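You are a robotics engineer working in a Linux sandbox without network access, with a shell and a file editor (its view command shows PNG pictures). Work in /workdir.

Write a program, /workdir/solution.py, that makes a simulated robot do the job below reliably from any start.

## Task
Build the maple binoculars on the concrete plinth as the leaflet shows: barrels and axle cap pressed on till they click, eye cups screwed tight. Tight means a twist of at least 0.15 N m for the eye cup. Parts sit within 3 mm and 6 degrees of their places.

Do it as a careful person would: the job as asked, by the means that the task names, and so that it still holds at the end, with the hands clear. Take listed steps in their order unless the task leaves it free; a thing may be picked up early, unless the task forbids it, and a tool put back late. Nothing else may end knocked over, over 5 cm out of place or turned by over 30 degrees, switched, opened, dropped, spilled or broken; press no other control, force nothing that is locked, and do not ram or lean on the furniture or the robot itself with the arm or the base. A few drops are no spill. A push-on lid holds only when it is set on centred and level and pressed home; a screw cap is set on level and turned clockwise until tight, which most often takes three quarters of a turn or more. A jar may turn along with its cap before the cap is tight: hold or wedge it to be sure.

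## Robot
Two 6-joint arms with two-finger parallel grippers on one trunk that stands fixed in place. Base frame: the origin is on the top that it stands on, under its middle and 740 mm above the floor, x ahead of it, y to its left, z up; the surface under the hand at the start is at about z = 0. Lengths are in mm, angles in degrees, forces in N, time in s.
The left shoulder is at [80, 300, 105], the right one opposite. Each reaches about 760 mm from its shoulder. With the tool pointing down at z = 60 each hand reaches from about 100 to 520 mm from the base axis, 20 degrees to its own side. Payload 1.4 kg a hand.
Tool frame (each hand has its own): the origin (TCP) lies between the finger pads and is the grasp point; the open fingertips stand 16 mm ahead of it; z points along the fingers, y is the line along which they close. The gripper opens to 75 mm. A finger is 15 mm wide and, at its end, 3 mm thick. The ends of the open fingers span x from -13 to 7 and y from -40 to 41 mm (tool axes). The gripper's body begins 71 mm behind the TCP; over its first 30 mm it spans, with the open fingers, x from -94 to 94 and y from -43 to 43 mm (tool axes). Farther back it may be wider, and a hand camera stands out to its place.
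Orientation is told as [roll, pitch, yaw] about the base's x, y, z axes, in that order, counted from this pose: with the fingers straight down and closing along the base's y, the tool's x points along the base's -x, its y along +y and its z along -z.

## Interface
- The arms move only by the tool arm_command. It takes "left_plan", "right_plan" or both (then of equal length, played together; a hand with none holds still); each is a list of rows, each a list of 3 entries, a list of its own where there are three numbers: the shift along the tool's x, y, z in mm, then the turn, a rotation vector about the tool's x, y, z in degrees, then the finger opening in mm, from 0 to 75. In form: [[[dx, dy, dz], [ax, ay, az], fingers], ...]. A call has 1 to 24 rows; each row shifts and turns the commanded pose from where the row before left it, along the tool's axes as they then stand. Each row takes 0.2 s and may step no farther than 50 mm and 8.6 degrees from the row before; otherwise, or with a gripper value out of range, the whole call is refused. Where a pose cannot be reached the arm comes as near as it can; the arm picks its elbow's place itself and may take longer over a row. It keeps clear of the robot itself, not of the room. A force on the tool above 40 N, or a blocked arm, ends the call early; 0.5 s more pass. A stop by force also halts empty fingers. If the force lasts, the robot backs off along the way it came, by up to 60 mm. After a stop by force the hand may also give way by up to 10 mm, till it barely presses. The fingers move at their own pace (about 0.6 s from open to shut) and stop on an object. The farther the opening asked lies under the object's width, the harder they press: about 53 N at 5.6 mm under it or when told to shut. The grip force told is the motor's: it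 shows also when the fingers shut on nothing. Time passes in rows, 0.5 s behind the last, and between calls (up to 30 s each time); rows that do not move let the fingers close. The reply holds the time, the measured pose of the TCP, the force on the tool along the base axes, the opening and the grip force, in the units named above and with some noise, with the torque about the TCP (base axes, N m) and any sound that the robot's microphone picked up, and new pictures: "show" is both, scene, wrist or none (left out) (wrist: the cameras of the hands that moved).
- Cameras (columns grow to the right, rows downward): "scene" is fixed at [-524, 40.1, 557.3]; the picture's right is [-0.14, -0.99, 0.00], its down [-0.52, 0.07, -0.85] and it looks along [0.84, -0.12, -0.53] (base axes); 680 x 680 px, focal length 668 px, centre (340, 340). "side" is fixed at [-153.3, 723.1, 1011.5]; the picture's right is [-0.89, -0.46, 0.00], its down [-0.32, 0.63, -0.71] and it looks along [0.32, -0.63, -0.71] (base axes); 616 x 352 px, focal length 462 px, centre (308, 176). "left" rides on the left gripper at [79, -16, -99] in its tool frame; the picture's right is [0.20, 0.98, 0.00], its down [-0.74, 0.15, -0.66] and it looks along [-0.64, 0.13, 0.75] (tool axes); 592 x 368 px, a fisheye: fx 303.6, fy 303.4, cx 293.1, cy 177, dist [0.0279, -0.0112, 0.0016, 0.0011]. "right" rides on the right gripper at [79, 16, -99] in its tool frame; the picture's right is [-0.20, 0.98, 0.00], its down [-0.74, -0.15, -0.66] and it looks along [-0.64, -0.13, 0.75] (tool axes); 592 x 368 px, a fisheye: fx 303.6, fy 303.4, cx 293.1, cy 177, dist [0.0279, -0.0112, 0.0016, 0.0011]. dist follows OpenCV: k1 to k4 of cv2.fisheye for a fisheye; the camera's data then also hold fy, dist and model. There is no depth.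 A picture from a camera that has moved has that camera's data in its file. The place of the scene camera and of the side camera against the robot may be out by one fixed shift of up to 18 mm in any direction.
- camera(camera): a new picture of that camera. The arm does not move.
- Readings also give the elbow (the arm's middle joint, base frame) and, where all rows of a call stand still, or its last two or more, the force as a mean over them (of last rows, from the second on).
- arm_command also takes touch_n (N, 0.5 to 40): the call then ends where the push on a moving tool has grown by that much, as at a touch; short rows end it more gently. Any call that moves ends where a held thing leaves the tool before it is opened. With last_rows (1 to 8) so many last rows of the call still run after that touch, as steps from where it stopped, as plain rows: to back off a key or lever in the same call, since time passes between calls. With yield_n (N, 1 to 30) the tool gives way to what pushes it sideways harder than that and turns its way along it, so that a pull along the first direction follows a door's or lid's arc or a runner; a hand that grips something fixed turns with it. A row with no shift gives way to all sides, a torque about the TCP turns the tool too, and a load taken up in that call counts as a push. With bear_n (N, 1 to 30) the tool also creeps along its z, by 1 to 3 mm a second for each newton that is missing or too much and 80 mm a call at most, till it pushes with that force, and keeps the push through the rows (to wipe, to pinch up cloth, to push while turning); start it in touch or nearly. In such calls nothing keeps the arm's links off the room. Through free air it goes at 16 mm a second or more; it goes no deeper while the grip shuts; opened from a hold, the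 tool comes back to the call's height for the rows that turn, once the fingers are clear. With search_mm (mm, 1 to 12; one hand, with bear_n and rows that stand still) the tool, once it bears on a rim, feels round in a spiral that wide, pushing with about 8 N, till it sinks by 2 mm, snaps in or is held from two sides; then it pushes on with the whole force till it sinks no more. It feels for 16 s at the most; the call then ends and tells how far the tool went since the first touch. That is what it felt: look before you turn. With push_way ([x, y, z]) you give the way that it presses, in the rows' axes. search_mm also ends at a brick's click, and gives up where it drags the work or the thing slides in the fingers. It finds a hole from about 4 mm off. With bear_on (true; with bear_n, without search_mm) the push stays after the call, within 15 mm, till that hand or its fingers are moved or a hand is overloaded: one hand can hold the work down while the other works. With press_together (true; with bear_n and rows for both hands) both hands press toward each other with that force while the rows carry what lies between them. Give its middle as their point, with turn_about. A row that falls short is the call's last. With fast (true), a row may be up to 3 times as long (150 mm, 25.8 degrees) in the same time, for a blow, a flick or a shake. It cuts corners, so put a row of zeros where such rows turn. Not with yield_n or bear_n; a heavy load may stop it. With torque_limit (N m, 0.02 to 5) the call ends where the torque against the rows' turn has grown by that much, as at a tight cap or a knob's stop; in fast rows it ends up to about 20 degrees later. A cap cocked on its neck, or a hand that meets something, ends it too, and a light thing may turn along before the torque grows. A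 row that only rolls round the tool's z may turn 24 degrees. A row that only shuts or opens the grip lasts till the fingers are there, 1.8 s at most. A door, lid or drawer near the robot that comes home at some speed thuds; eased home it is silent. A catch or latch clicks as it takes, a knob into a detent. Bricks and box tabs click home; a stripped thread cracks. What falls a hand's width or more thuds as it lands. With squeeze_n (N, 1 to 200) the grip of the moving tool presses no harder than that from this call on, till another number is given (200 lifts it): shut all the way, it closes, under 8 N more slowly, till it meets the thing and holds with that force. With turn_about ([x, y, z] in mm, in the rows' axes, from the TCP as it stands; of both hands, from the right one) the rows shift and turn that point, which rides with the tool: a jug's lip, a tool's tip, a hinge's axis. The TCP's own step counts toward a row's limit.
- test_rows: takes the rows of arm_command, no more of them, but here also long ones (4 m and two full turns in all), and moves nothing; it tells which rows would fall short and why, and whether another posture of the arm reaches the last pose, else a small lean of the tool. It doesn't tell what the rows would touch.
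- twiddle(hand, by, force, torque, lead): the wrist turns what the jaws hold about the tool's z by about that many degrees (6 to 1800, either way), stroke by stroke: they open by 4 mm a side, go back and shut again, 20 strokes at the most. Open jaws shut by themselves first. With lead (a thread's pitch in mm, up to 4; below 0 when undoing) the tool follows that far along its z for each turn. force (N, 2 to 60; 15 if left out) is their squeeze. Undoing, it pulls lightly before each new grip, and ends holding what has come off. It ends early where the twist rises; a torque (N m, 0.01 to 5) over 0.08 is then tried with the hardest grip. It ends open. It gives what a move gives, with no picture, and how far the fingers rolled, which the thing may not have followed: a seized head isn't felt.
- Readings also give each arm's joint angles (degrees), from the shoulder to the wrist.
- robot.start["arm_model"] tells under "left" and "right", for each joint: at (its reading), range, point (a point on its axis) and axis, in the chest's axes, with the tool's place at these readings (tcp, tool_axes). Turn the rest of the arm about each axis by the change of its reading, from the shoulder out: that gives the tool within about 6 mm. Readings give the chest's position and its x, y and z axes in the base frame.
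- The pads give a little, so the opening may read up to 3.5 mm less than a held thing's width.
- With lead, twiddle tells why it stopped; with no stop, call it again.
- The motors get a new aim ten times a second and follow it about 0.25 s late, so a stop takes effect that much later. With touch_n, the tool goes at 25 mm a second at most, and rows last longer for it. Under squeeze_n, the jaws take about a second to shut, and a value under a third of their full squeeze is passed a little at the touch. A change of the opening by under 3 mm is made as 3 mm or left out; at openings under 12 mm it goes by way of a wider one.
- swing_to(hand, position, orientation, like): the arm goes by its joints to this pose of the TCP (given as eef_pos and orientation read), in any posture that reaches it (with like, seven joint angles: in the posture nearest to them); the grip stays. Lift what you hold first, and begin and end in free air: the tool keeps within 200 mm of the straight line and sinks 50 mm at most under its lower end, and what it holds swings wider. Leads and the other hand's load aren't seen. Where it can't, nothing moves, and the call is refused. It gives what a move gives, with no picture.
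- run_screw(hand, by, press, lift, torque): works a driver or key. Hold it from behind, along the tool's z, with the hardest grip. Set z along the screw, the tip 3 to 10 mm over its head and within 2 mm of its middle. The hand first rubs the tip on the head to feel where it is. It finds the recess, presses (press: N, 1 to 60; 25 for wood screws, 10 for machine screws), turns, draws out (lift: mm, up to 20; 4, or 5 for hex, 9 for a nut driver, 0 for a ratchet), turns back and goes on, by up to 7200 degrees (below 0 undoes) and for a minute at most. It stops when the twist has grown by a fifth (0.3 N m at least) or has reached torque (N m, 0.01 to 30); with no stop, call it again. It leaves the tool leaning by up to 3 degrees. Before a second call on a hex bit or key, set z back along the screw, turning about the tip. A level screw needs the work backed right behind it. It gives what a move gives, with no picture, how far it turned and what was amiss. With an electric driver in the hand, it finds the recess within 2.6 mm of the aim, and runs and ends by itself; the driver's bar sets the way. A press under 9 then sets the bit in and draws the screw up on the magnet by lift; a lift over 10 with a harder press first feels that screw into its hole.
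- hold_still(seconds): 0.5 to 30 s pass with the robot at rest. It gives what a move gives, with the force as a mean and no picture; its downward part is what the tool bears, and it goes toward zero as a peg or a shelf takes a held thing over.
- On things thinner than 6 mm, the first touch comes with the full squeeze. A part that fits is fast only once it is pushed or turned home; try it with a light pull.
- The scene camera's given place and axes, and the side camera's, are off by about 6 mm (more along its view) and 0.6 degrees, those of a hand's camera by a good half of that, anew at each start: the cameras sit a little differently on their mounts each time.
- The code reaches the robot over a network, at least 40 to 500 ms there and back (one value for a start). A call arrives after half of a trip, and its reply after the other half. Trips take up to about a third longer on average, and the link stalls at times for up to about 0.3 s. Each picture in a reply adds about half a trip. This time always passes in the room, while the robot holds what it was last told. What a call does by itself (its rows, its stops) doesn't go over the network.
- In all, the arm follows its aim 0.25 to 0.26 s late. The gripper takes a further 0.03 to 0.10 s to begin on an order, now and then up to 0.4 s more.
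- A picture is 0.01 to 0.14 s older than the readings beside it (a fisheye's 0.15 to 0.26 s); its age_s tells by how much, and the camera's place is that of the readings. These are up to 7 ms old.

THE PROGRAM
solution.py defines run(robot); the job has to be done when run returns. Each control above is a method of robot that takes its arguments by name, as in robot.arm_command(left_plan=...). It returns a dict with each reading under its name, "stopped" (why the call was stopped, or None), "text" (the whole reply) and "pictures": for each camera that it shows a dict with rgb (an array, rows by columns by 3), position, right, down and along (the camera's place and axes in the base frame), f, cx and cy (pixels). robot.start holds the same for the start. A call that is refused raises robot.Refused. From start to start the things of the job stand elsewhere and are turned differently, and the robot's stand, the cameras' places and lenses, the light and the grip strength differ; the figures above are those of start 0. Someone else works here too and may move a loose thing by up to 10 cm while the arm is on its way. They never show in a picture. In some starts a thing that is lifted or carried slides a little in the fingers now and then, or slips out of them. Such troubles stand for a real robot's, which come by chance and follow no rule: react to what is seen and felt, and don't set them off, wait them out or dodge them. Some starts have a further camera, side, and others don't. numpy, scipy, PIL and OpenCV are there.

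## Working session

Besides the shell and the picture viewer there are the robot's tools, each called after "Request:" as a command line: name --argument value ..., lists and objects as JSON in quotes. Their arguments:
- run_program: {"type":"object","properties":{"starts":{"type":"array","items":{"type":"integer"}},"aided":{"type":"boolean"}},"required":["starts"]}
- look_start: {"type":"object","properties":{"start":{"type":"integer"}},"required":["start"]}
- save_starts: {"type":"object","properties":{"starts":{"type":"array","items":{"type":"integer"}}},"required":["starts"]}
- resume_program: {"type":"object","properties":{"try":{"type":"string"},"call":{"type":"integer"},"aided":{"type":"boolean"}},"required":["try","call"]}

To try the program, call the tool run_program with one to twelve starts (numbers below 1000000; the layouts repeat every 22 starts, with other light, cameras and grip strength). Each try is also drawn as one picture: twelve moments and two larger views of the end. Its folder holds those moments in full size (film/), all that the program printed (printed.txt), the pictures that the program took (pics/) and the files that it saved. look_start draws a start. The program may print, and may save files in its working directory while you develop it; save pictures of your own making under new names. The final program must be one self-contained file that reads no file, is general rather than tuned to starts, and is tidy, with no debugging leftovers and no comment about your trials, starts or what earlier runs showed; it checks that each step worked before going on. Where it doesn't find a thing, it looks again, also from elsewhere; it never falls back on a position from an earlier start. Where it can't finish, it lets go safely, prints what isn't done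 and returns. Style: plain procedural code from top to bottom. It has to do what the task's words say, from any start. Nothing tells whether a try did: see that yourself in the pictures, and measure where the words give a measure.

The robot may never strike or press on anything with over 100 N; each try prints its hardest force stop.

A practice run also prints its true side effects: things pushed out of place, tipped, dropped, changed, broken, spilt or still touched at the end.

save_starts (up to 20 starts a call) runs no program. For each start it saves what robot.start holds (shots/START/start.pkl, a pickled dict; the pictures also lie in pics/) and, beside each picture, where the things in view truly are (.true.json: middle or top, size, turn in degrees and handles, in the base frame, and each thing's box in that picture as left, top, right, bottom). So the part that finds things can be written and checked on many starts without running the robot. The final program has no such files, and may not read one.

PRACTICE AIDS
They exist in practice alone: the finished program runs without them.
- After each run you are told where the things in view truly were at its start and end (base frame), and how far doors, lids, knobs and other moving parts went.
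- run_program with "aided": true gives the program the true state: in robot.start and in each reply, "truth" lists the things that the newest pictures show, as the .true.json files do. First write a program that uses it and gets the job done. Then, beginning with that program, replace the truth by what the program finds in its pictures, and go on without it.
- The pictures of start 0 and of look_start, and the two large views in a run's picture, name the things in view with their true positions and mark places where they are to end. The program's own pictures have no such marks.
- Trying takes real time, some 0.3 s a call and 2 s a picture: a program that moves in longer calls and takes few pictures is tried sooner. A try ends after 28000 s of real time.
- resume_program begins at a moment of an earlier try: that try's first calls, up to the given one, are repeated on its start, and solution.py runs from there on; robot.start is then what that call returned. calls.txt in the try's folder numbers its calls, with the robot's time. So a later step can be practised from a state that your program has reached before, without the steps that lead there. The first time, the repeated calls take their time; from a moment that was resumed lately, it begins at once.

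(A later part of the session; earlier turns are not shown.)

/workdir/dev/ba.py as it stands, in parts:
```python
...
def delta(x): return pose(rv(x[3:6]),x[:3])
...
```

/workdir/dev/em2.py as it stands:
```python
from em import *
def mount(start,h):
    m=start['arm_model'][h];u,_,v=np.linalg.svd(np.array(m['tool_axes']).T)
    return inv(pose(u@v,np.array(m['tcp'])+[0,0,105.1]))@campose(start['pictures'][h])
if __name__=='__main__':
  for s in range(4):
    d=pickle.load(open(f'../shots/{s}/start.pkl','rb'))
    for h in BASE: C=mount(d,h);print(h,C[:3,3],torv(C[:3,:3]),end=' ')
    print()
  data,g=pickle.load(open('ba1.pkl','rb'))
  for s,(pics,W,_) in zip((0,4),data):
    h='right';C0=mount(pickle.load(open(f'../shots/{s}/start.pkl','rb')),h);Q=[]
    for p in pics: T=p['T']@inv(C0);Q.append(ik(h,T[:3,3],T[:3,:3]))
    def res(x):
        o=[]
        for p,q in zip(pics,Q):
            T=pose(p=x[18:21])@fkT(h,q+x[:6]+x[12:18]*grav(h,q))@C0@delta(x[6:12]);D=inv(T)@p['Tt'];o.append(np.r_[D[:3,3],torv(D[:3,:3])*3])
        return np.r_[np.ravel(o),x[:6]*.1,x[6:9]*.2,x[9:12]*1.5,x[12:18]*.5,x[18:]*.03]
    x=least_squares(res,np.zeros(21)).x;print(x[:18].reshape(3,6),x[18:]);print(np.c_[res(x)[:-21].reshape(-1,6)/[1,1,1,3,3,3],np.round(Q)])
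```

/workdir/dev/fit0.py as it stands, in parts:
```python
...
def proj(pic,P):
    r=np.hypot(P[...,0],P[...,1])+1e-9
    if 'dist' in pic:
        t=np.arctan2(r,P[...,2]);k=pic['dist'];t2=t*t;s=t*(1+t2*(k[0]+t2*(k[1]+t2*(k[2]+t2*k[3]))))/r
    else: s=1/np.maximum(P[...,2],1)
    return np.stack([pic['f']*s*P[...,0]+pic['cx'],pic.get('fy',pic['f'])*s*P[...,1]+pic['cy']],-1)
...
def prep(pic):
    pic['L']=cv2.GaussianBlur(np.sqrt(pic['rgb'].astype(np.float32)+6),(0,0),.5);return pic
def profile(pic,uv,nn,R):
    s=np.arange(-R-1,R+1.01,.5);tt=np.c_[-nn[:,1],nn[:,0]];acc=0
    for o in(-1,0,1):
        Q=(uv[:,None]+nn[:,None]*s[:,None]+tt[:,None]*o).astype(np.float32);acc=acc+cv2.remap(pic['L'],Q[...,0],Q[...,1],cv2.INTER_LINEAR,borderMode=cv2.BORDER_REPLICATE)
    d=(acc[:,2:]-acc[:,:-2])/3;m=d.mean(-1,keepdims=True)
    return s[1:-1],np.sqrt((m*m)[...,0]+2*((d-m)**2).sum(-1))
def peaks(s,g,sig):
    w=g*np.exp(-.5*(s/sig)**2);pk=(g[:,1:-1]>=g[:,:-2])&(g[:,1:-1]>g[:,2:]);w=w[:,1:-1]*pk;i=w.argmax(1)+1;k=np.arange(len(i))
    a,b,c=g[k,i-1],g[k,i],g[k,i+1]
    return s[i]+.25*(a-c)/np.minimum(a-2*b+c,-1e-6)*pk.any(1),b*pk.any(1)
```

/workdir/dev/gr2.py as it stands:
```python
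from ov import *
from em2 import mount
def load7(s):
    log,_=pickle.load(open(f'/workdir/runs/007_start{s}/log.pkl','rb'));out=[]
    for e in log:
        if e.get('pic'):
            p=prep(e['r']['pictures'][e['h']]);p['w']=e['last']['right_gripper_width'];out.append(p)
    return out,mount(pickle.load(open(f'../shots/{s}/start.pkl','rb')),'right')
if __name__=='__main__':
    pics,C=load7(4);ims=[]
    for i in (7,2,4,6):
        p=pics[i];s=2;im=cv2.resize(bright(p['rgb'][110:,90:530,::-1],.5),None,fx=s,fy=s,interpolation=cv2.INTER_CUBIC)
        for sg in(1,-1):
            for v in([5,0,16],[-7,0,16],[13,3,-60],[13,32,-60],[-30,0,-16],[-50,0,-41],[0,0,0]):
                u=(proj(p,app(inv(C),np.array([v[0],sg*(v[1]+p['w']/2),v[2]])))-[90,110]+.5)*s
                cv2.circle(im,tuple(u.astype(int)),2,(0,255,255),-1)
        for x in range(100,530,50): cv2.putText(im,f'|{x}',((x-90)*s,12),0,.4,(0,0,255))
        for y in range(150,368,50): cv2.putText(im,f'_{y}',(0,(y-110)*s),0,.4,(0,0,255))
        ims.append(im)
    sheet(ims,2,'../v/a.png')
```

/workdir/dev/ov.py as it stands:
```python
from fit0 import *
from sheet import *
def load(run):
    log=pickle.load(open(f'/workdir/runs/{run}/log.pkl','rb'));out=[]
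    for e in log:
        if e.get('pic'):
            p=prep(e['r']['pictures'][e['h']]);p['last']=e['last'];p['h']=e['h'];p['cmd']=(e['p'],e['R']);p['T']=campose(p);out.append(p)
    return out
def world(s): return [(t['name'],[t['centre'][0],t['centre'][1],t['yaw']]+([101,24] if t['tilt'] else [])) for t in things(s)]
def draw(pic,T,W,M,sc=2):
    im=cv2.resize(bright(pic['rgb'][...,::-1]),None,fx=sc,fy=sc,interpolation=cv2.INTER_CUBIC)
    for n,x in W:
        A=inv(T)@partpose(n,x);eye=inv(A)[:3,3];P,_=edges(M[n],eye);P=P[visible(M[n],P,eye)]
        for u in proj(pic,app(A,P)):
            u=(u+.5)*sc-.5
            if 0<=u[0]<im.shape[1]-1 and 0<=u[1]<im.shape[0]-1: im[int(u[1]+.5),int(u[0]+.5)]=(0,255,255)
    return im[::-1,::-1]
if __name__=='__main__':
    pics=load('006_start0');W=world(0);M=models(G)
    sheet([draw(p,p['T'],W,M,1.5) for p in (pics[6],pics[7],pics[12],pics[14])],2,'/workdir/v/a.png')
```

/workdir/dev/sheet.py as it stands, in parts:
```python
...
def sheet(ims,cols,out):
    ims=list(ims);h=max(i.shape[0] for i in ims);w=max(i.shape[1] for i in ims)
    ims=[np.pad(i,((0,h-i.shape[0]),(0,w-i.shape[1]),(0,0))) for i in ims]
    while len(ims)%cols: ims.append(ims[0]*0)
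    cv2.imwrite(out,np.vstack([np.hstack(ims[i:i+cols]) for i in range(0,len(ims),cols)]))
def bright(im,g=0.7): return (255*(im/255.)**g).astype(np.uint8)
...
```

View /workdir/v/a.png

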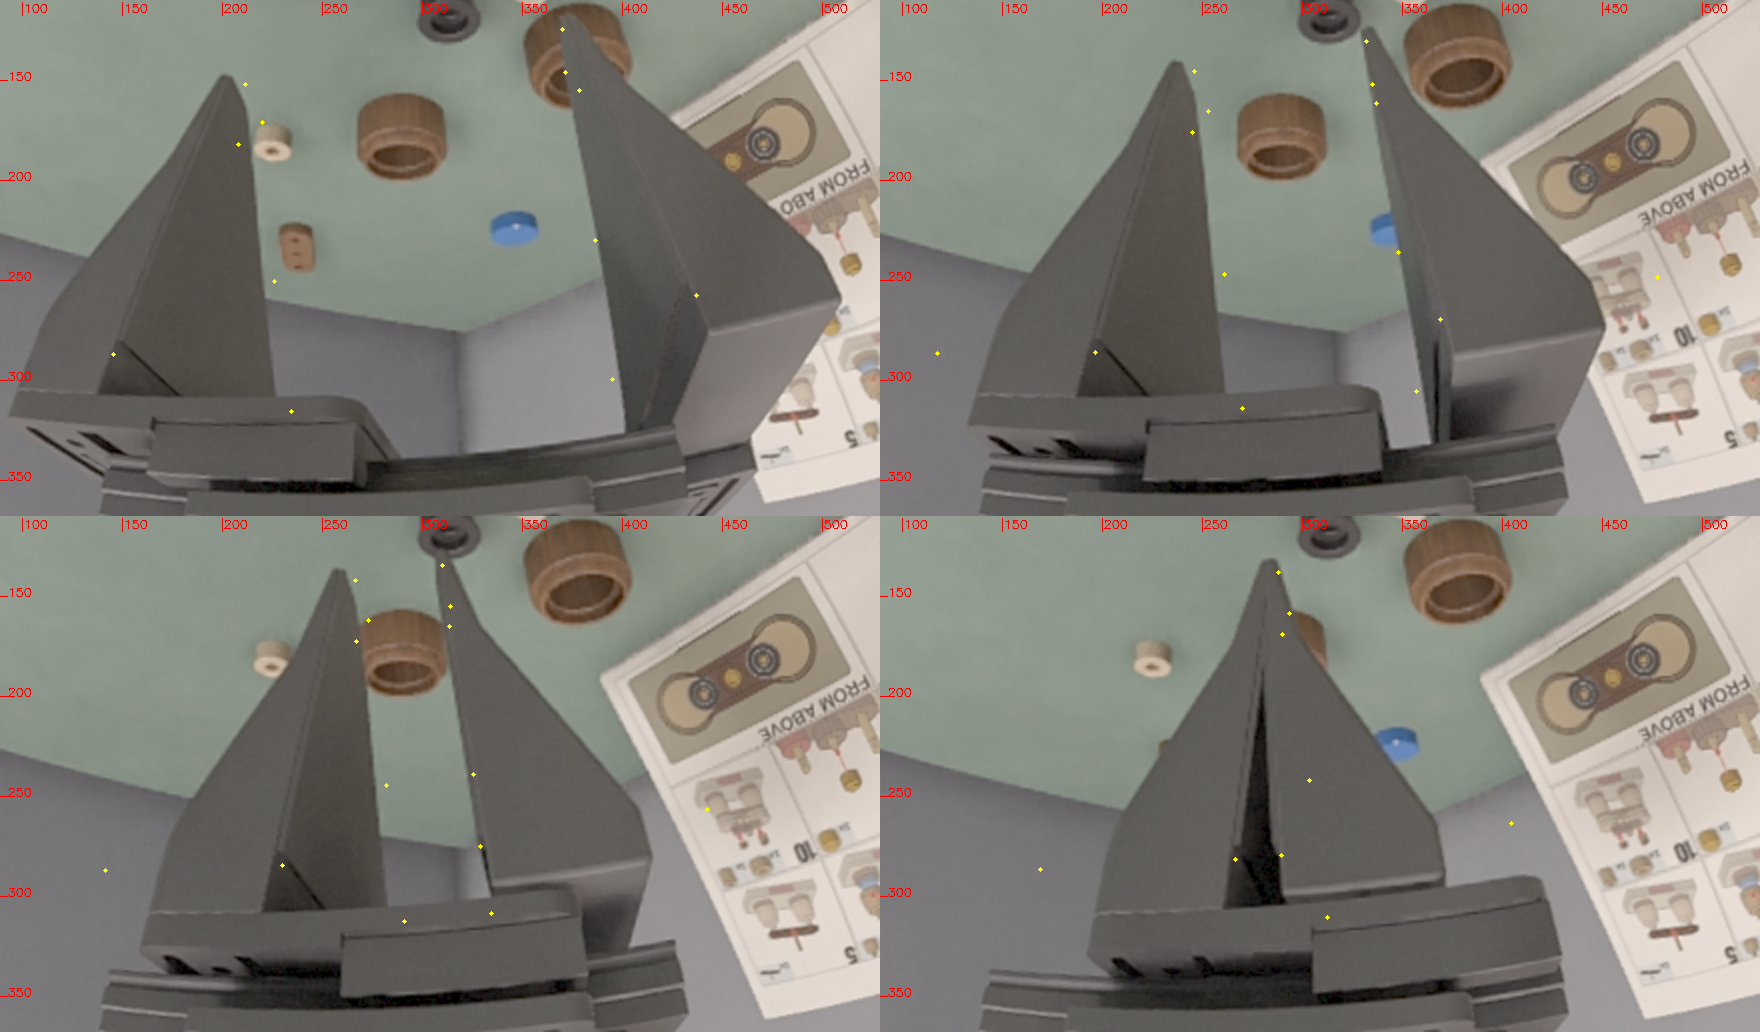

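```bash
cd /workdir/dev; cat > gr3.py <<'E'
from gr2 import *
from ba import delta
from scipy.optimize import least_squares
np.set_printoptions(precision=2)
# vertices (x, outward, z): 0 tip inner front,1 tip outer front,2 kink,3 upper outer,4 tip inner back,5 back edge end
V=np.array([[5,0,16],[5,3,16],[7,5.5,-5],[12,22,-48],[-6,0,16],[-45,2,-33.]])
ED=[(1,2,(1,-1)),(2,3,(1,-1)),(4,5,(1,-1)),(0,4,(0,)),(0,1,(1,-1))]
def pts(V,w,h):
    P=[];T=[]
    for a,b,sg in ED:
        t={(0,1):np.array([.4,.6]),(0,4):np.linspace(.2,.8,4),(4,5):np.linspace(.15,.9,10)}.get((a,b),np.linspace(.12,.88,8))[:,None]
        for s in sg:
            s=s or -SG[h];L=V[a]*(1-t)+V[b]*t+[0,w/2,0]
            if (a,b)==(4,5) and w<(25 if s==-SG[h] else 35): continue
            if (a,b)==(0,4) and w<15: continue
            P.append(L*[1,s,1]);T.append(np.tile((V[b]-V[a])*[1,s,1]/np.linalg.norm(V[b]-V[a]),(len(t),1)))
    return np.vstack(P),np.vstack(T)
def look(p,C,V,R):
    P,T=pts(V,p['w'],p['h']);uv=proj(p,app(inv(C),P));t=proj(p,app(inv(C),P+.2*T))-uv;t/=np.linalg.norm(t,axis=1)[:,None];N=np.c_[t[:,1],-t[:,0]]
    s,g=profile(p,uv,N,R);d,st=peaks(s,g,R);return uv+N*d[:,None],N,np.minimum(st,.8)*(st>.2)
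sets=[]
for s in (0,3,4,9):
    pics,C=load7(s)
    for p in pics: p['h']='right'
    sets.append([pics,C,np.zeros(6)])
for s in range(22):
    d=pickle.load(open(f'../shots/{s}/start.pkl','rb'))
    for h in BASE:
        p=prep(d['pictures'][h]);p['w']=75;p['h']=h
        if h=='right' and s not in(0,3,4,9) or h=='left' and s in(7,8,9,10,16,18): sets.append([[p],mount(d,h),np.zeros(6)])
V0=V.copy()
for R in(14,10,7,5,3,2,2):
    obs=[[look(p,C@delta(x),V,R) for p in pics] for pics,C,x in sets]
    def res(i,V,x): return np.concatenate([((proj(p,app(inv(sets[i][1]@delta(x)),pts(V,p['w'],p['h'])[0]))-U)*N).sum(1)*np.sqrt(w) for p,(U,N,w) in zip(sets[i][0],obs[i])])
    n=18+6*len(sets);H=np.zeros((n,n));b=np.zeros(n);rs=[]
    for i,(pics,C,x) in enumerate(sets):
        r=res(i,V,x);J=np.array([(res(i,V+.01*np.eye(18)[k].reshape(6,3),x)-r)/.01 for k in range(18)]+[(res(i,V,x+.01*np.eye(6)[k])-r)/.01 for k in range(6)]).T
        w=1/(1+(r/(R/3))**2);c=np.r_[0:18,18+6*i:24+6*i];H[np.ix_(c,c)]+=J.T@(J*w[:,None]);b[c]-=J.T@(r*w);rs.append(r)
        pw=np.array([.1]*3+[4]*3);H[c[18:],c[18:]]+=pw;b[c[18:]]-=pw*x
    pw=np.full((6,3),.05);pw[[0,1,4],2]=30;pw[[3,5],2]=30;pw=pw.ravel();H[range(18),range(18)]+=pw;b[:18]-=pw*(V-V0).ravel()
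    d=np.linalg.solve(H,b)
    if R<12: V=V+d[:18].reshape(6,3)
    for i in range(len(sets)): sets[i][2]=sets[i][2]+d[18+6*i:24+6*i]
    print(R,np.median(np.abs(np.concatenate(rs))))
print(V)
X=np.array([np.r_[(C@delta(x))[:3,3]*[1,SG[p[0]['h']],1],x] for p,C,x in sets]);print(X[:4],X.mean(0),X.std(0),sep='\n')
ims=[]
for i,k in((2,7),(2,3),(0,6),(3,1),(len(sets)-5,0),(12,0)):
    pics,C,x=sets[i];p=pics[k];s=2;im=cv2.resize(bright(p['rgb'][110:330,130:470,::-1],.5),None,fx=s,fy=s,interpolation=cv2.INTER_CUBIC)
    for u in (proj(p,app(inv(C@delta(x)),pts(V,p['w'],p['h'])[0]))-[130,110]+.5)*s: cv2.circle(im,tuple(u.astype(int)),1,(0,255,255),-1)
    ims.append(im)
sheet(ims,3,'../v/a.png')
E
python3 gr3.py
```

```text
14 3.20490996655411
10 1.5351349405975914
7 0.34385163695439264
5 0.21653144739496424
3 0.16959710637399886
2 0.13152439129578253
2 0.11049785627666131
[[  6.92   0.03  16.02]
 [  7.04   2.69  16.09]
 [  6.87   7.59 -10.8 ]
 [  7.19  22.79 -48.  ]
 [ -5.49  -0.26  15.81]
 [-48.29   2.13 -33.  ]]
[[ 78.05  16.63 -98.85   0.79   1.55   1.44   0.06   0.21  -0.12]
 [ 72.65  15.68 -95.02   0.3    3.3    7.88   0.07   0.09   0.45]
 [ 76.2   18.45 -95.46   1.47  -0.14   4.13  -0.33   0.08  -0.05]
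 [ 78.05  16.28 -98.07  -1.21   0.71   1.48   0.35  -0.07   0.13]]
[ 78.9   16.74 -97.76   0.97  -0.72   0.58   0.06   0.1    0.03]
[2.7  1.56 3.59 1.68 2.3  4.29 0.17 0.15 0.18]
```

View /workdir/v/a.png

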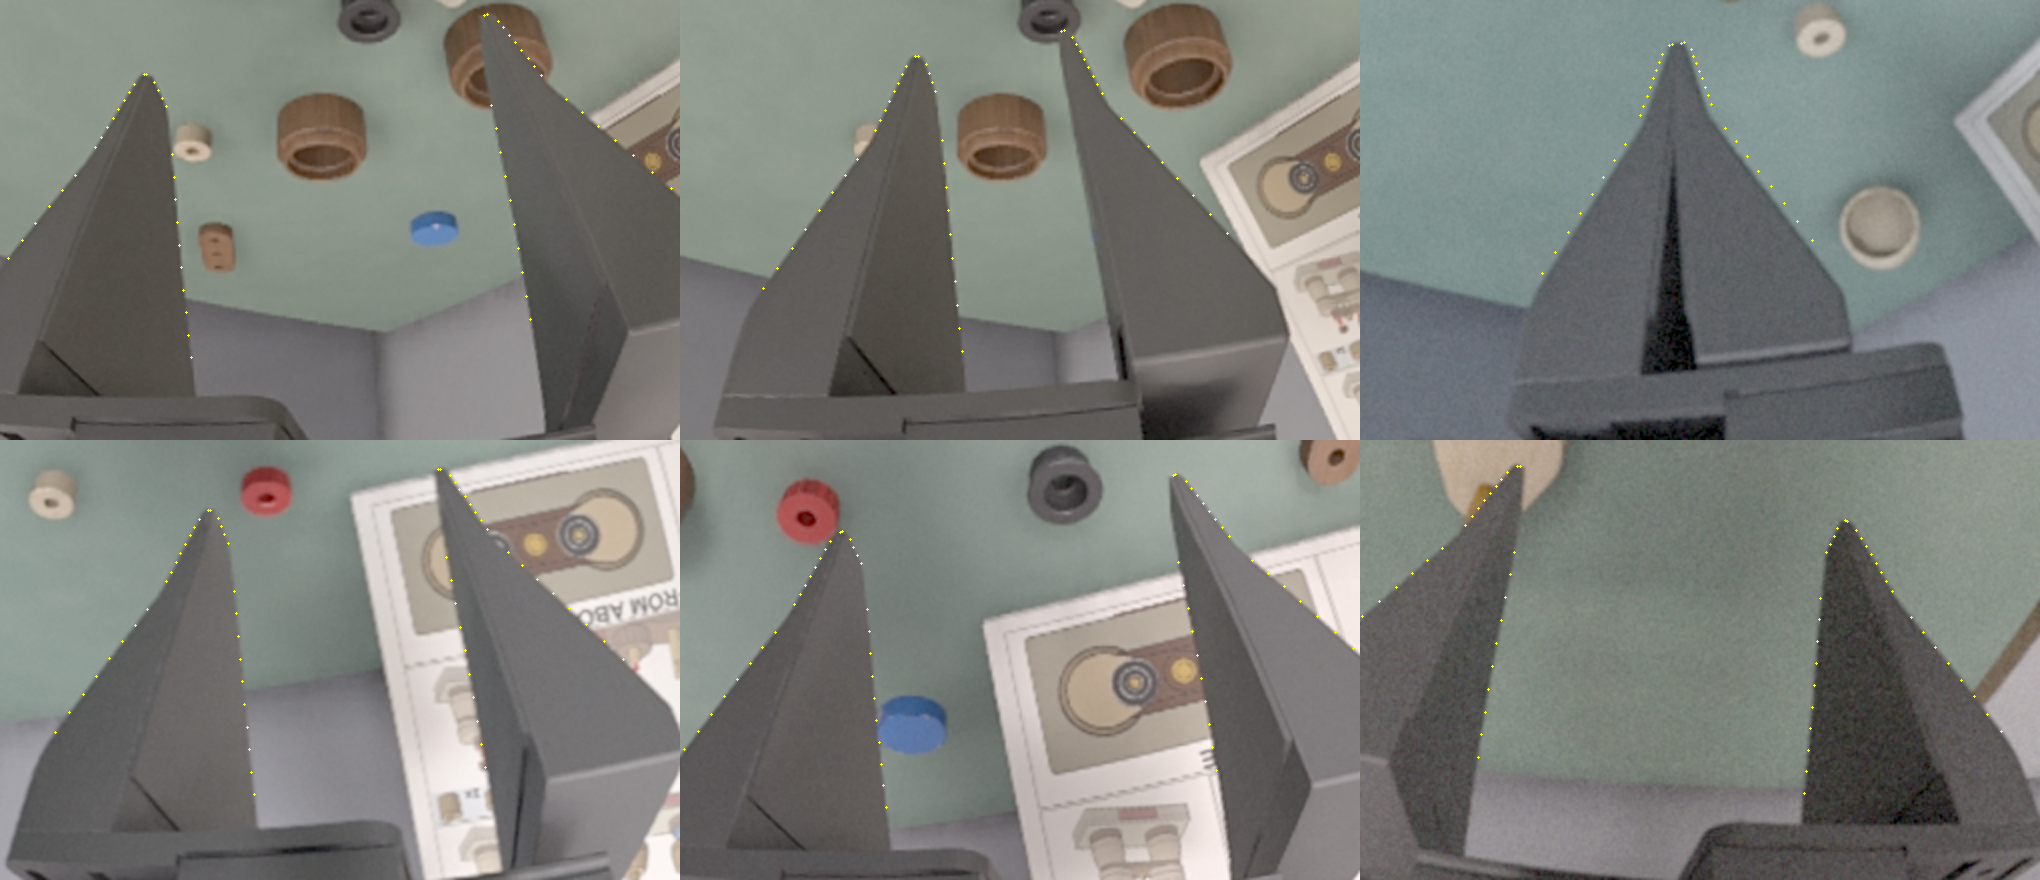

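```bash
cd /workdir; ls; ls dev runs; wc -l dev/*.py
```

```text
dev
kin0.py
mp.py
pics
runs
shots
solution.py
src
start0
t.py
tl.py
v
dev:
__pycache__
ba.py
ba0.pkl
ba1.pkl
ba2.py
ba3.py
ba4.pkl
ba4.py
em.py
em2.py
em3.py
fit0.py
gr.py
gr2.py
gr3.py
jt.py
k.py
ov.py
sheet.py
zoom.py

runs:
003_start0
004_start0
005_start0
006_start0
006_start4
007_start0
007_start3
007_start4
007_start9
008_start18
008_start9
009_start9
010_start9
   59 dev/ba.py
   55 dev/ba2.py
   14 dev/ba3.py
   17 dev/ba4.py
   23 dev/em.py
   19 dev/em2.py
   29 dev/em3.py
  106 dev/fit0.py
   15 dev/gr.py
   20 dev/gr2.py
   52 dev/gr3.py
    9 dev/jt.py
  106 dev/k.py
   20 dev/ov.py
   16 dev/sheet.py
   16 dev/zoom.py
  576 total
```

```bash
cd /workdir; cat dev/k.py dev/fit0.py
```

```text
import numpy as np, pickle, time, cv2
from scipy.spatial.transform import Rotation as Rot
np.set_printoptions(precision=1,suppress=True,linewidth=190)
R0=np.diag([-1.,1,-1])
def rpy(o): return Rot.from_euler('xyz',o,degrees=True).as_matrix()@R0
def torpy(R): return Rot.from_matrix(R@R0).as_euler('xyz',degrees=True)
def rv(v): return Rot.from_rotvec(v,degrees=True).as_matrix()
def torv(R): return Rot.from_matrix(R).as_rotvec(degrees=True)
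def Rz(a): return rv([0,0,a])
def Ry(a): return rv([0,a,0])
def Rx(a): return rv([a,0,0])
BASE={'right':np.array([60,-300.,0]),'left':np.array([60,300.,0])}
SG={'right':1,'left':-1}
TO=np.array([44,0,166.3])
L1=264.;L2=np.hypot(60,245.05);A2=np.degrees(np.arctan2(60,245.05))
def lim(h):
    return (np.array([-148 if h=='right' else -173,-88,2,-88,-88,-118.]),np.array([173 if h=='right' else 148,118,175,88,88,118.]))
def jq(h,j):
    s=SG[h];return np.array([s*j[0],j[1],j[3],j[4],s*(j[5]-90),s*j[6]])
def qj(h,q):
    s=SG[h];return [s*q[0],q[1],0.,q[2],q[3],s*q[4]+90,s*q[5]]
def fk(h,q,pts=False):
    R=Rz(q[0]);p2=BASE[h]+R@[20,0,105.1]
    R=R@Ry(q[1]);p3=p2+R@[0,0,264]
    R=R@Ry(q[2]);p4=p3+R@[-60,0,245.05]
    R=R@Ry(q[3]);p5=p4+R@[0,0,74]
    R=R@Rx(q[4])@Rz(q[5])
    if pts: return p2,p3,p4,p5,p5+R@TO,R
    return p5+R@TO,R
def ik(h,p,R):
    W=p-R@TO-BASE[h]
    a1=np.degrees(np.arctan2(W[1],W[0]))
    M=Rz(-a1)@R
    P=np.degrees(np.arctan2(M[0,2],M[2,2]))%360
    a5=np.degrees(np.arcsin(-np.clip(M[1,2],-1,1)));a6=np.degrees(np.arctan2(M[1,0],M[1,1]))
    r=np.hypot(W[0],W[1])-20-74*np.sin(np.radians(P));z=W[2]-105.1-74*np.cos(np.radians(P))
    d=np.hypot(r,z);c=(d*d-L1*L1-L2*L2)/(2*L1*L2)
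    if abs(c)>1: return None
    e=np.arccos(c)
    q2=np.degrees(np.arctan2(r,z)-np.arctan2(L2*np.sin(e),L1+L2*c));q3=np.degrees(e)+A2
    return np.array([a1,q2,q3,P-q2-q3,a5,a6])
def margin(h,p,R):
    q=ik(h,p,R)
    if q is None: return -99
    lo,hi=lim(h);lo[2]=A2+8
    return min((q-lo).min(),(hi-q).min())
class Arm:
    def __init__(s,robot,h,log):
        s.robot=robot;s.h=h;s.r=robot.start;s.log=log;s.p,s.R=s.meas();s.g=75;s.v=True
    def meas(s): return np.array(s.r[s.h+'_eef_pos']),rpy(s.r[s.h+'_orientation'])
    def q(s): return jq(s.h,s.r[s.h+'_joint angles'])
    def play(s,poses,g=None,**kw):
        if g is not None: s.g=g
        for i in range(0,len(poses),24):
            rows=[]
            for p,R in poses[i:i+24]:
                rows.append([[float(x) for x in s.R.T@(p-s.p)],[float(x) for x in torv(s.R.T@R)],s.g]);s.p,s.R=p,R
            k=dict(kw)
            if i+24<len(poses): k.pop('show',None)
            s.r=s.robot.arm_command(**{s.h+'_plan':rows},**k)
            s.log.append(dict(h=s.h,p=s.p,R=s.R,kw=k,rows=rows,r=s.r))
        p,R=s.meas()
        ex=[l for l in s.r['text'].split('\n') if not l.startswith(('left_','right_','clock','chest','right joints','left joints'))]
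        if s.v: print('%.1f'%s.r['clock'],s.h[0],'cmd',s.p,torpy(s.R),'err',p-s.p,torv(R@s.R.T),'F',s.r[s.h+'_force'],'w',s.r[s.h+'_gripper_width'],s.r[s.h+'_grip_force'],s.r['stopped'] or '',*ex)
        return s.r
    def line(s,p,R=None,g=None,step=40,still=0,**kw):
        R=s.R if R is None else R;p=np.array(p,float)
        v=torv(s.R.T@R);n=int(max(np.linalg.norm(p-s.p)/step,np.linalg.norm(v)/8))+1
        return s.play([(s.p+(p-s.p)*k/n,s.R@rv(v*k/n)) for k in range(1,n+1)]+[(p,R)]*still,g,**kw)
    def joint(s,p,R,g=None,still=0,**kw):
        p=np.array(p,float)
        q0=ik(s.h,s.p,s.R);q1=ik(s.h,p,R)
        assert margin(s.h,p,R)>0,(p,q1)
        n=1
        while True:
            P=[fk(s.h,q0+(q1-q0)*k/n) for k in range(n+1)]
            if all(np.linalg.norm(a[0]-b[0])<45 and np.linalg.norm(torv(a[1].T@b[1]))<8 for a,b in zip(P,P[1:])): break
            n+=1
        return s.play(P[1:]+[P[-1]]*still,g,**kw)
    def pic(s,cam=None):
        r=s.robot.camera(camera=cam or s.h);s.log.append(dict(h=s.h,p=s.p,R=s.R,pic=True,r=r,last=s.r));return r['pictures'][cam or s.h]
CAMP={'right':np.array([79,16,-99.]),'left':np.array([79,-16,-99.])}
CAMA={'right':np.array([-.64,-.13,.75]),'left':np.array([-.64,.13,.75])}
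def lookat(h,t,along,dist,rolls=(0,)):
    along=np.array(along,float)/np.linalg.norm(along)
    a=CAMA[h]/np.linalg.norm(CAMA[h]);rt=np.array([-.2*SG[h],.98,0]);rt-=a*(rt@a);rt/=np.linalg.norm(rt)
    C=np.array([rt,np.cross(a,rt),a]).T
    x=np.cross([0,0,1],along);x/=np.linalg.norm(x)
    best=None
    for ro in rolls:
        R=np.array([x,np.cross(along,x),along]).T@Rz(ro)@C.T
        p=t-along*dist-R@CAMP[h];m=margin(h,p,R)
        if best is None or m>best[0]: best=(m,p,R)
    return best
def tool(yaw,tilt): return Rz(yaw)@Ry(-tilt)@R0
def azim(h,p): return np.degrees(np.arctan2(p[1]-BASE[h][1],p[0]-BASE[h][0]))
def things(s):
    import json,glob
    th={}
    for f in sorted(glob.glob(f'/workdir/shots/{s}/pics/*.true.json')):
        for t in json.load(open(f))['things']: th[(t['name'],tuple(t['centre']))]=t
    return list(th.values())
def which(start):
    for s in range(22):
        d=pickle.load(open(f'/workdir/shots/{s}/start.pkl','rb'))
        if d['left_eef_pos']==start['left_eef_pos'] and d['right_eef_pos']==start['right_eef_pos']: return s
import sys;sys.path.insert(0,'/workdir/dev')
from k import *
def pose(R=None,p=(0,0,0)):
    T=np.eye(4);T[:3,3]=p
    if R is not None:T[:3,:3]=R
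    return T
inv=np.linalg.inv
def app(T,P): return P@T[:3,:3].T+T[:3,3]
def campose(pic):
    M=np.array([pic['right'],pic['down'],pic['along']]).T;u,_,v=np.linalg.svd(M)
    return pose(u@v,pic['position'])
def proj(pic,P):
    r=np.hypot(P[...,0],P[...,1])+1e-9
    if 'dist' in pic:
        t=np.arctan2(r,P[...,2]);k=pic['dist'];t2=t*t;s=t*(1+t2*(k[0]+t2*(k[1]+t2*(k[2]+t2*k[3]))))/r
    else: s=1/np.maximum(P[...,2],1)
    return np.stack([pic['f']*s*P[...,0]+pic['cx'],pic.get('fy',pic['f'])*s*P[...,1]+pic['cy']],-1)
def unproj(pic,uv):
    uv=np.asarray(uv,float);x=(uv[...,0]-pic['cx'])/pic['f'];y=(uv[...,1]-pic['cy'])/pic.get('fy',pic['f']);d=np.hypot(x,y)+1e-9
    if 'dist' in pic:
        k=pic['dist'];t=d.copy()
        for _ in range(6): t2=t*t;t=d/(1+t2*(k[0]+t2*(k[1]+t2*(k[2]+t2*k[3]))))
    else: t=np.arctan(d)
    return np.stack([np.sin(t)*x/d,np.sin(t)*y/d,np.cos(t)],-1)
G=dict(pl_x=95,pl_y=45,pl_c=3,pl_h=32,S=52,rec_r=29.5,rec_z=23,
 ho_r=28,ho_z=24,ho_r2=24,ho_h=33,ho_r3=21.5,ho_z2=26,ho_r4=18.5,le_r=20.5,le_h=15,
 ba_r=28,ba_z1=17,ba_r1=28,ba_z2=54,ba_r2=20,ba_r3=7.5,ba_h=75,ba_r4=24.5,ba_z4=18,
 br_r=20.5,br_x=52.5,br_h=11,br_s=52,br_hr=8.5,dw_x=31,dw_r=3.5,dw_h=20,ax_r=4,ax_h=74,
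 pr_r=24,pr_x=20,pr_r2=16,pr_h=30,pin_x=20,pin_r=4,pin_h=78,yo_r=15,yo_x=32,yo_h=11,yo_s=32,yo_hr=5,
 fo_r=13,fo_h=13,fo_hr=5,di_r=13,di_h=12,di_hr=5,lo_r=12,lo_h=26,lo_hr=5,sh_r=12,sh_h=14,sh_hr=5,
 cu_r=13,cu_z=14,cu_r2=15.5,cu_h=18,cu_r3=9,cu_z3=10,cu_r4=5,ca_r=8.5,ca_z=11,ca_r2=5.5,ca_h=14)
def models(g):
    globals().update({'_'+k:v for k,v in g.items()})
    C=lambda x=0:[(x,0,0)]
    cyl=lambda r,z0,z1,x=0,s=1:(s,C(x),[(z0,r),(z1,r)])
    g=type('o',(),g)
    ring=lambda r,h,hr:[cyl(r,0,h),cyl(hr,0,h,s=-1)]
    return {
    'concrete plinth':[(1,[(i*(g.pl_x-g.pl_c),j*(g.pl_y-g.pl_c),0) for i,j in((1,1),(-1,1),(-1,-1),(1,-1))],[(0,g.pl_c),(g.pl_h,g.pl_c)])]+[cyl(g.rec_r,g.rec_z,g.pl_h,x,-1) for x in(g.S,-g.S)],
    'lens hood':[(1,C(),[(0,g.ho_r),(g.ho_z,g.ho_r),(g.ho_z,g.ho_r2),(g.ho_h,g.ho_r2)]),(-1,C(),[(0,g.ho_r4),(g.ho_z2,g.ho_r4),(g.ho_z2,g.ho_r3),(g.ho_h,g.ho_r3)])],
    'objective lens':[cyl(g.le_r,0,g.le_h)],
    'maple barrel':[(1,C(),[(0,g.ba_r),(g.ba_z1,g.ba_r1),(g.ba_z2,g.ba_r2),(g.ba_z2,g.ba_r3),(g.ba_h,g.ba_r3)]),cyl(g.ba_r4,0,g.ba_z4,s=-1)],
    'axle bridge':[(1,[(g.br_x,0,0),(-g.br_x,0,0)],[(0,g.br_r),(g.br_h,g.br_r)]),cyl(g.ax_r,g.br_h,g.ax_h)]+[cyl(g.dw_r,g.br_h,g.dw_h,x) for x in(g.dw_x,-g.dw_x)]+[cyl(g.br_hr,0,g.br_h,x,-1) for x in(g.br_s,-g.br_s)],
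    'prism housing':[(1,[(0,0,g.pr_r-g.pr_r2),(g.pr_x,0,0)],[(0,g.pr_r2),(g.pr_h,g.pr_r2)]),cyl(g.pin_r,g.pr_h,g.pin_h,g.pin_x)],
    'eyepiece yoke':[(1,[(g.yo_x,0,0),(-g.yo_x,0,0)],[(0,g.yo_r),(g.yo_h,g.yo_r)])]+[cyl(g.yo_hr,0,g.yo_h,x,-1) for x in(g.yo_s,0,-g.yo_s)],
    'focus ring':ring(g.fo_r,g.fo_h,g.fo_hr),'dioptre ring':ring(g.di_r,g.di_h,g.di_hr),'long eyepiece':ring(g.lo_r,g.lo_h,g.lo_hr),'short eyepiece':ring(g.sh_r,g.sh_h,g.sh_hr),
    'eye cup':[(1,C(),[(0,g.cu_r),(g.cu_z,g.cu_r),(g.cu_z,g.cu_r2),(g.cu_h,g.cu_r2)]),(-1,C(),[(0,g.cu_r4),(g.cu_z3,g.cu_r4),(g.cu_z3,g.cu_r3),(g.cu_h,g.cu_r3)])],
    'cap':[(1,C(),[(0,g.ca_r),(g.ca_z,g.ca_r),(g.ca_h,g.ca_r2)])]}
ANG=np.arange(72)*np.pi/36;NRM=np.stack([np.cos(ANG),np.sin(ANG)],1)
def support(D,n):
    D=np.array(D,float);h=n@D[:,:2].T+D[:,2];i=h.argmax(1);return D[i,:2]+n*D[i,2:],h.max(1)
def outline(D,n=48):
    a=(np.arange(n)+.5)*2*np.pi/n;N=np.stack([np.cos(a),np.sin(a)],1);P,_=support(D,N)
    if len(D)==1: return P,N
    Ps,Ns=[P],[N];D=np.array(D,float)
    for i in range(len(D)):
        A,B=D[i],D[(i+1)%len(D)];e=B[:2]-A[:2];L=np.linalg.norm(e);e/=L;s=(A[2]-B[2])/L;nn=e*s+np.array([e[1],-e[0]])*np.sqrt(1-s*s)
        t=((np.arange(24 if L>50 else 6)+.5)/(24 if L>50 else 6))[:,None]
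        Ps.append((A[:2]+nn*A[2])*(1-t)+(B[:2]+nn*B[2])*t);Ns.append(np.tile(nn,(len(t),1)))
    if len(D)==4: Ps[0],Ns[0]=P[::4],N[::4]
    return np.vstack(Ps),np.vstack(Ns)
def edges(model,eye):
    P,T=[],[]
    for s,D,prof in model:
        o,n=outline(D,48 if len(D)>1 or prof[0][1]>8 else 16)
        for z,r in prof:
            P.append(np.c_[o+n*r,np.full(len(o),z+(.5 if z==0 else 0))]);T.append(np.c_[-n[:,1],n[:,0],np.zeros(len(o))])
        if s<0: continue
        for (z0,r0),(z1,r1) in zip(prof,prof[1:]):
            if z1-z0<1.5: continue
            c,h=support(D,NRM);sl=(r1-r0)/(z1-z0)
            f=NRM@eye[:2]-h-r0-sl*(eye[2]-z0)
            t=((np.arange(6)+.5)/6)[:,None]
            for sg in(1,-1):
                i=np.nonzero((sg*f>0)&(sg*np.roll(f,-1)<=0))[0]
                if len(i)==0: P.append(np.full((6,3),np.nan));T.append(np.ones((6,3)));continue
                i=i[0];a=ANG[i]+np.pi/36*f[i]/(f[i]-f[(i+1)%72]);nn=np.array([[np.cos(a),np.sin(a)]]);c0=support(D,nn)[0][0]
                A=np.r_[c0+nn[0]*r0,z0];B=np.r_[c0+nn[0]*r1,z1];P.append(A*(1-t)+B*t);T.append(np.tile((B-A)/np.linalg.norm(B-A),(6,1)))
    return np.vstack(P),np.vstack(T)
def inside(model,P):
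    out=np.zeros(P.shape[:-1],bool)
    for s,D,prof in model:
        pr=np.array(prof,float);z=P[...,2]
        d=np.hypot(P[...,0]-D[0][0],P[...,1]-D[0][1])-D[0][2] if len(D)==1 else (P[...,:2]@NRM.T-support(D,NRM)[1]).max(-1)
        m=(d<np.interp(z,pr[:,0]+1e-3*np.arange(len(pr)),pr[:,1])-.05*s)&(z>pr[0,0]+.05*s)&(z<pr[-1,0]-.05*s)
        out=out|m if s>0 else out&~m
    return out
STEPS=np.r_[.4,1,2,3,4.5,np.arange(6,90,2.5)]
def visible(model,P,eye):
    ok=np.isfinite(P).all(1);P=np.nan_to_num(P);d=eye-P;d/=np.linalg.norm(d,axis=1)[:,None]
    return ok&~inside(model,P[:,None]+d[:,None]*STEPS[:,None]).any(1)
def partpose(name,x):
    if name=='maple barrel': return pose(Rz(x[2])@Ry(x[3]),[x[0],x[1],x[4]])@pose(p=[0,0,-37.5])
    return pose(Rz(x[2]),[x[0],x[1],0])@pose(p=[-6 if name=='prism housing' else 0,0,0])
def prep(pic):
    pic['L']=cv2.GaussianBlur(np.sqrt(pic['rgb'].astype(np.float32)+6),(0,0),.5);return pic
def profile(pic,uv,nn,R):
    s=np.arange(-R-1,R+1.01,.5);tt=np.c_[-nn[:,1],nn[:,0]];acc=0
    for o in(-1,0,1):
        Q=(uv[:,None]+nn[:,None]*s[:,None]+tt[:,None]*o).astype(np.float32);acc=acc+cv2.remap(pic['L'],Q[...,0],Q[...,1],cv2.INTER_LINEAR,borderMode=cv2.BORDER_REPLICATE)
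    d=(acc[:,2:]-acc[:,:-2])/3;m=d.mean(-1,keepdims=True)
    return s[1:-1],np.sqrt((m*m)[...,0]+2*((d-m)**2).sum(-1))
def peaks(s,g,sig):
    w=g*np.exp(-.5*(s/sig)**2);pk=(g[:,1:-1]>=g[:,:-2])&(g[:,1:-1]>g[:,2:]);w=w[:,1:-1]*pk;i=w.argmax(1)+1;k=np.arange(len(i))
    a,b,c=g[k,i-1],g[k,i],g[k,i+1]
    return s[i]+.25*(a-c)/np.minimum(a-2*b+c,-1e-6)*pk.any(1),b*pk.any(1)
```

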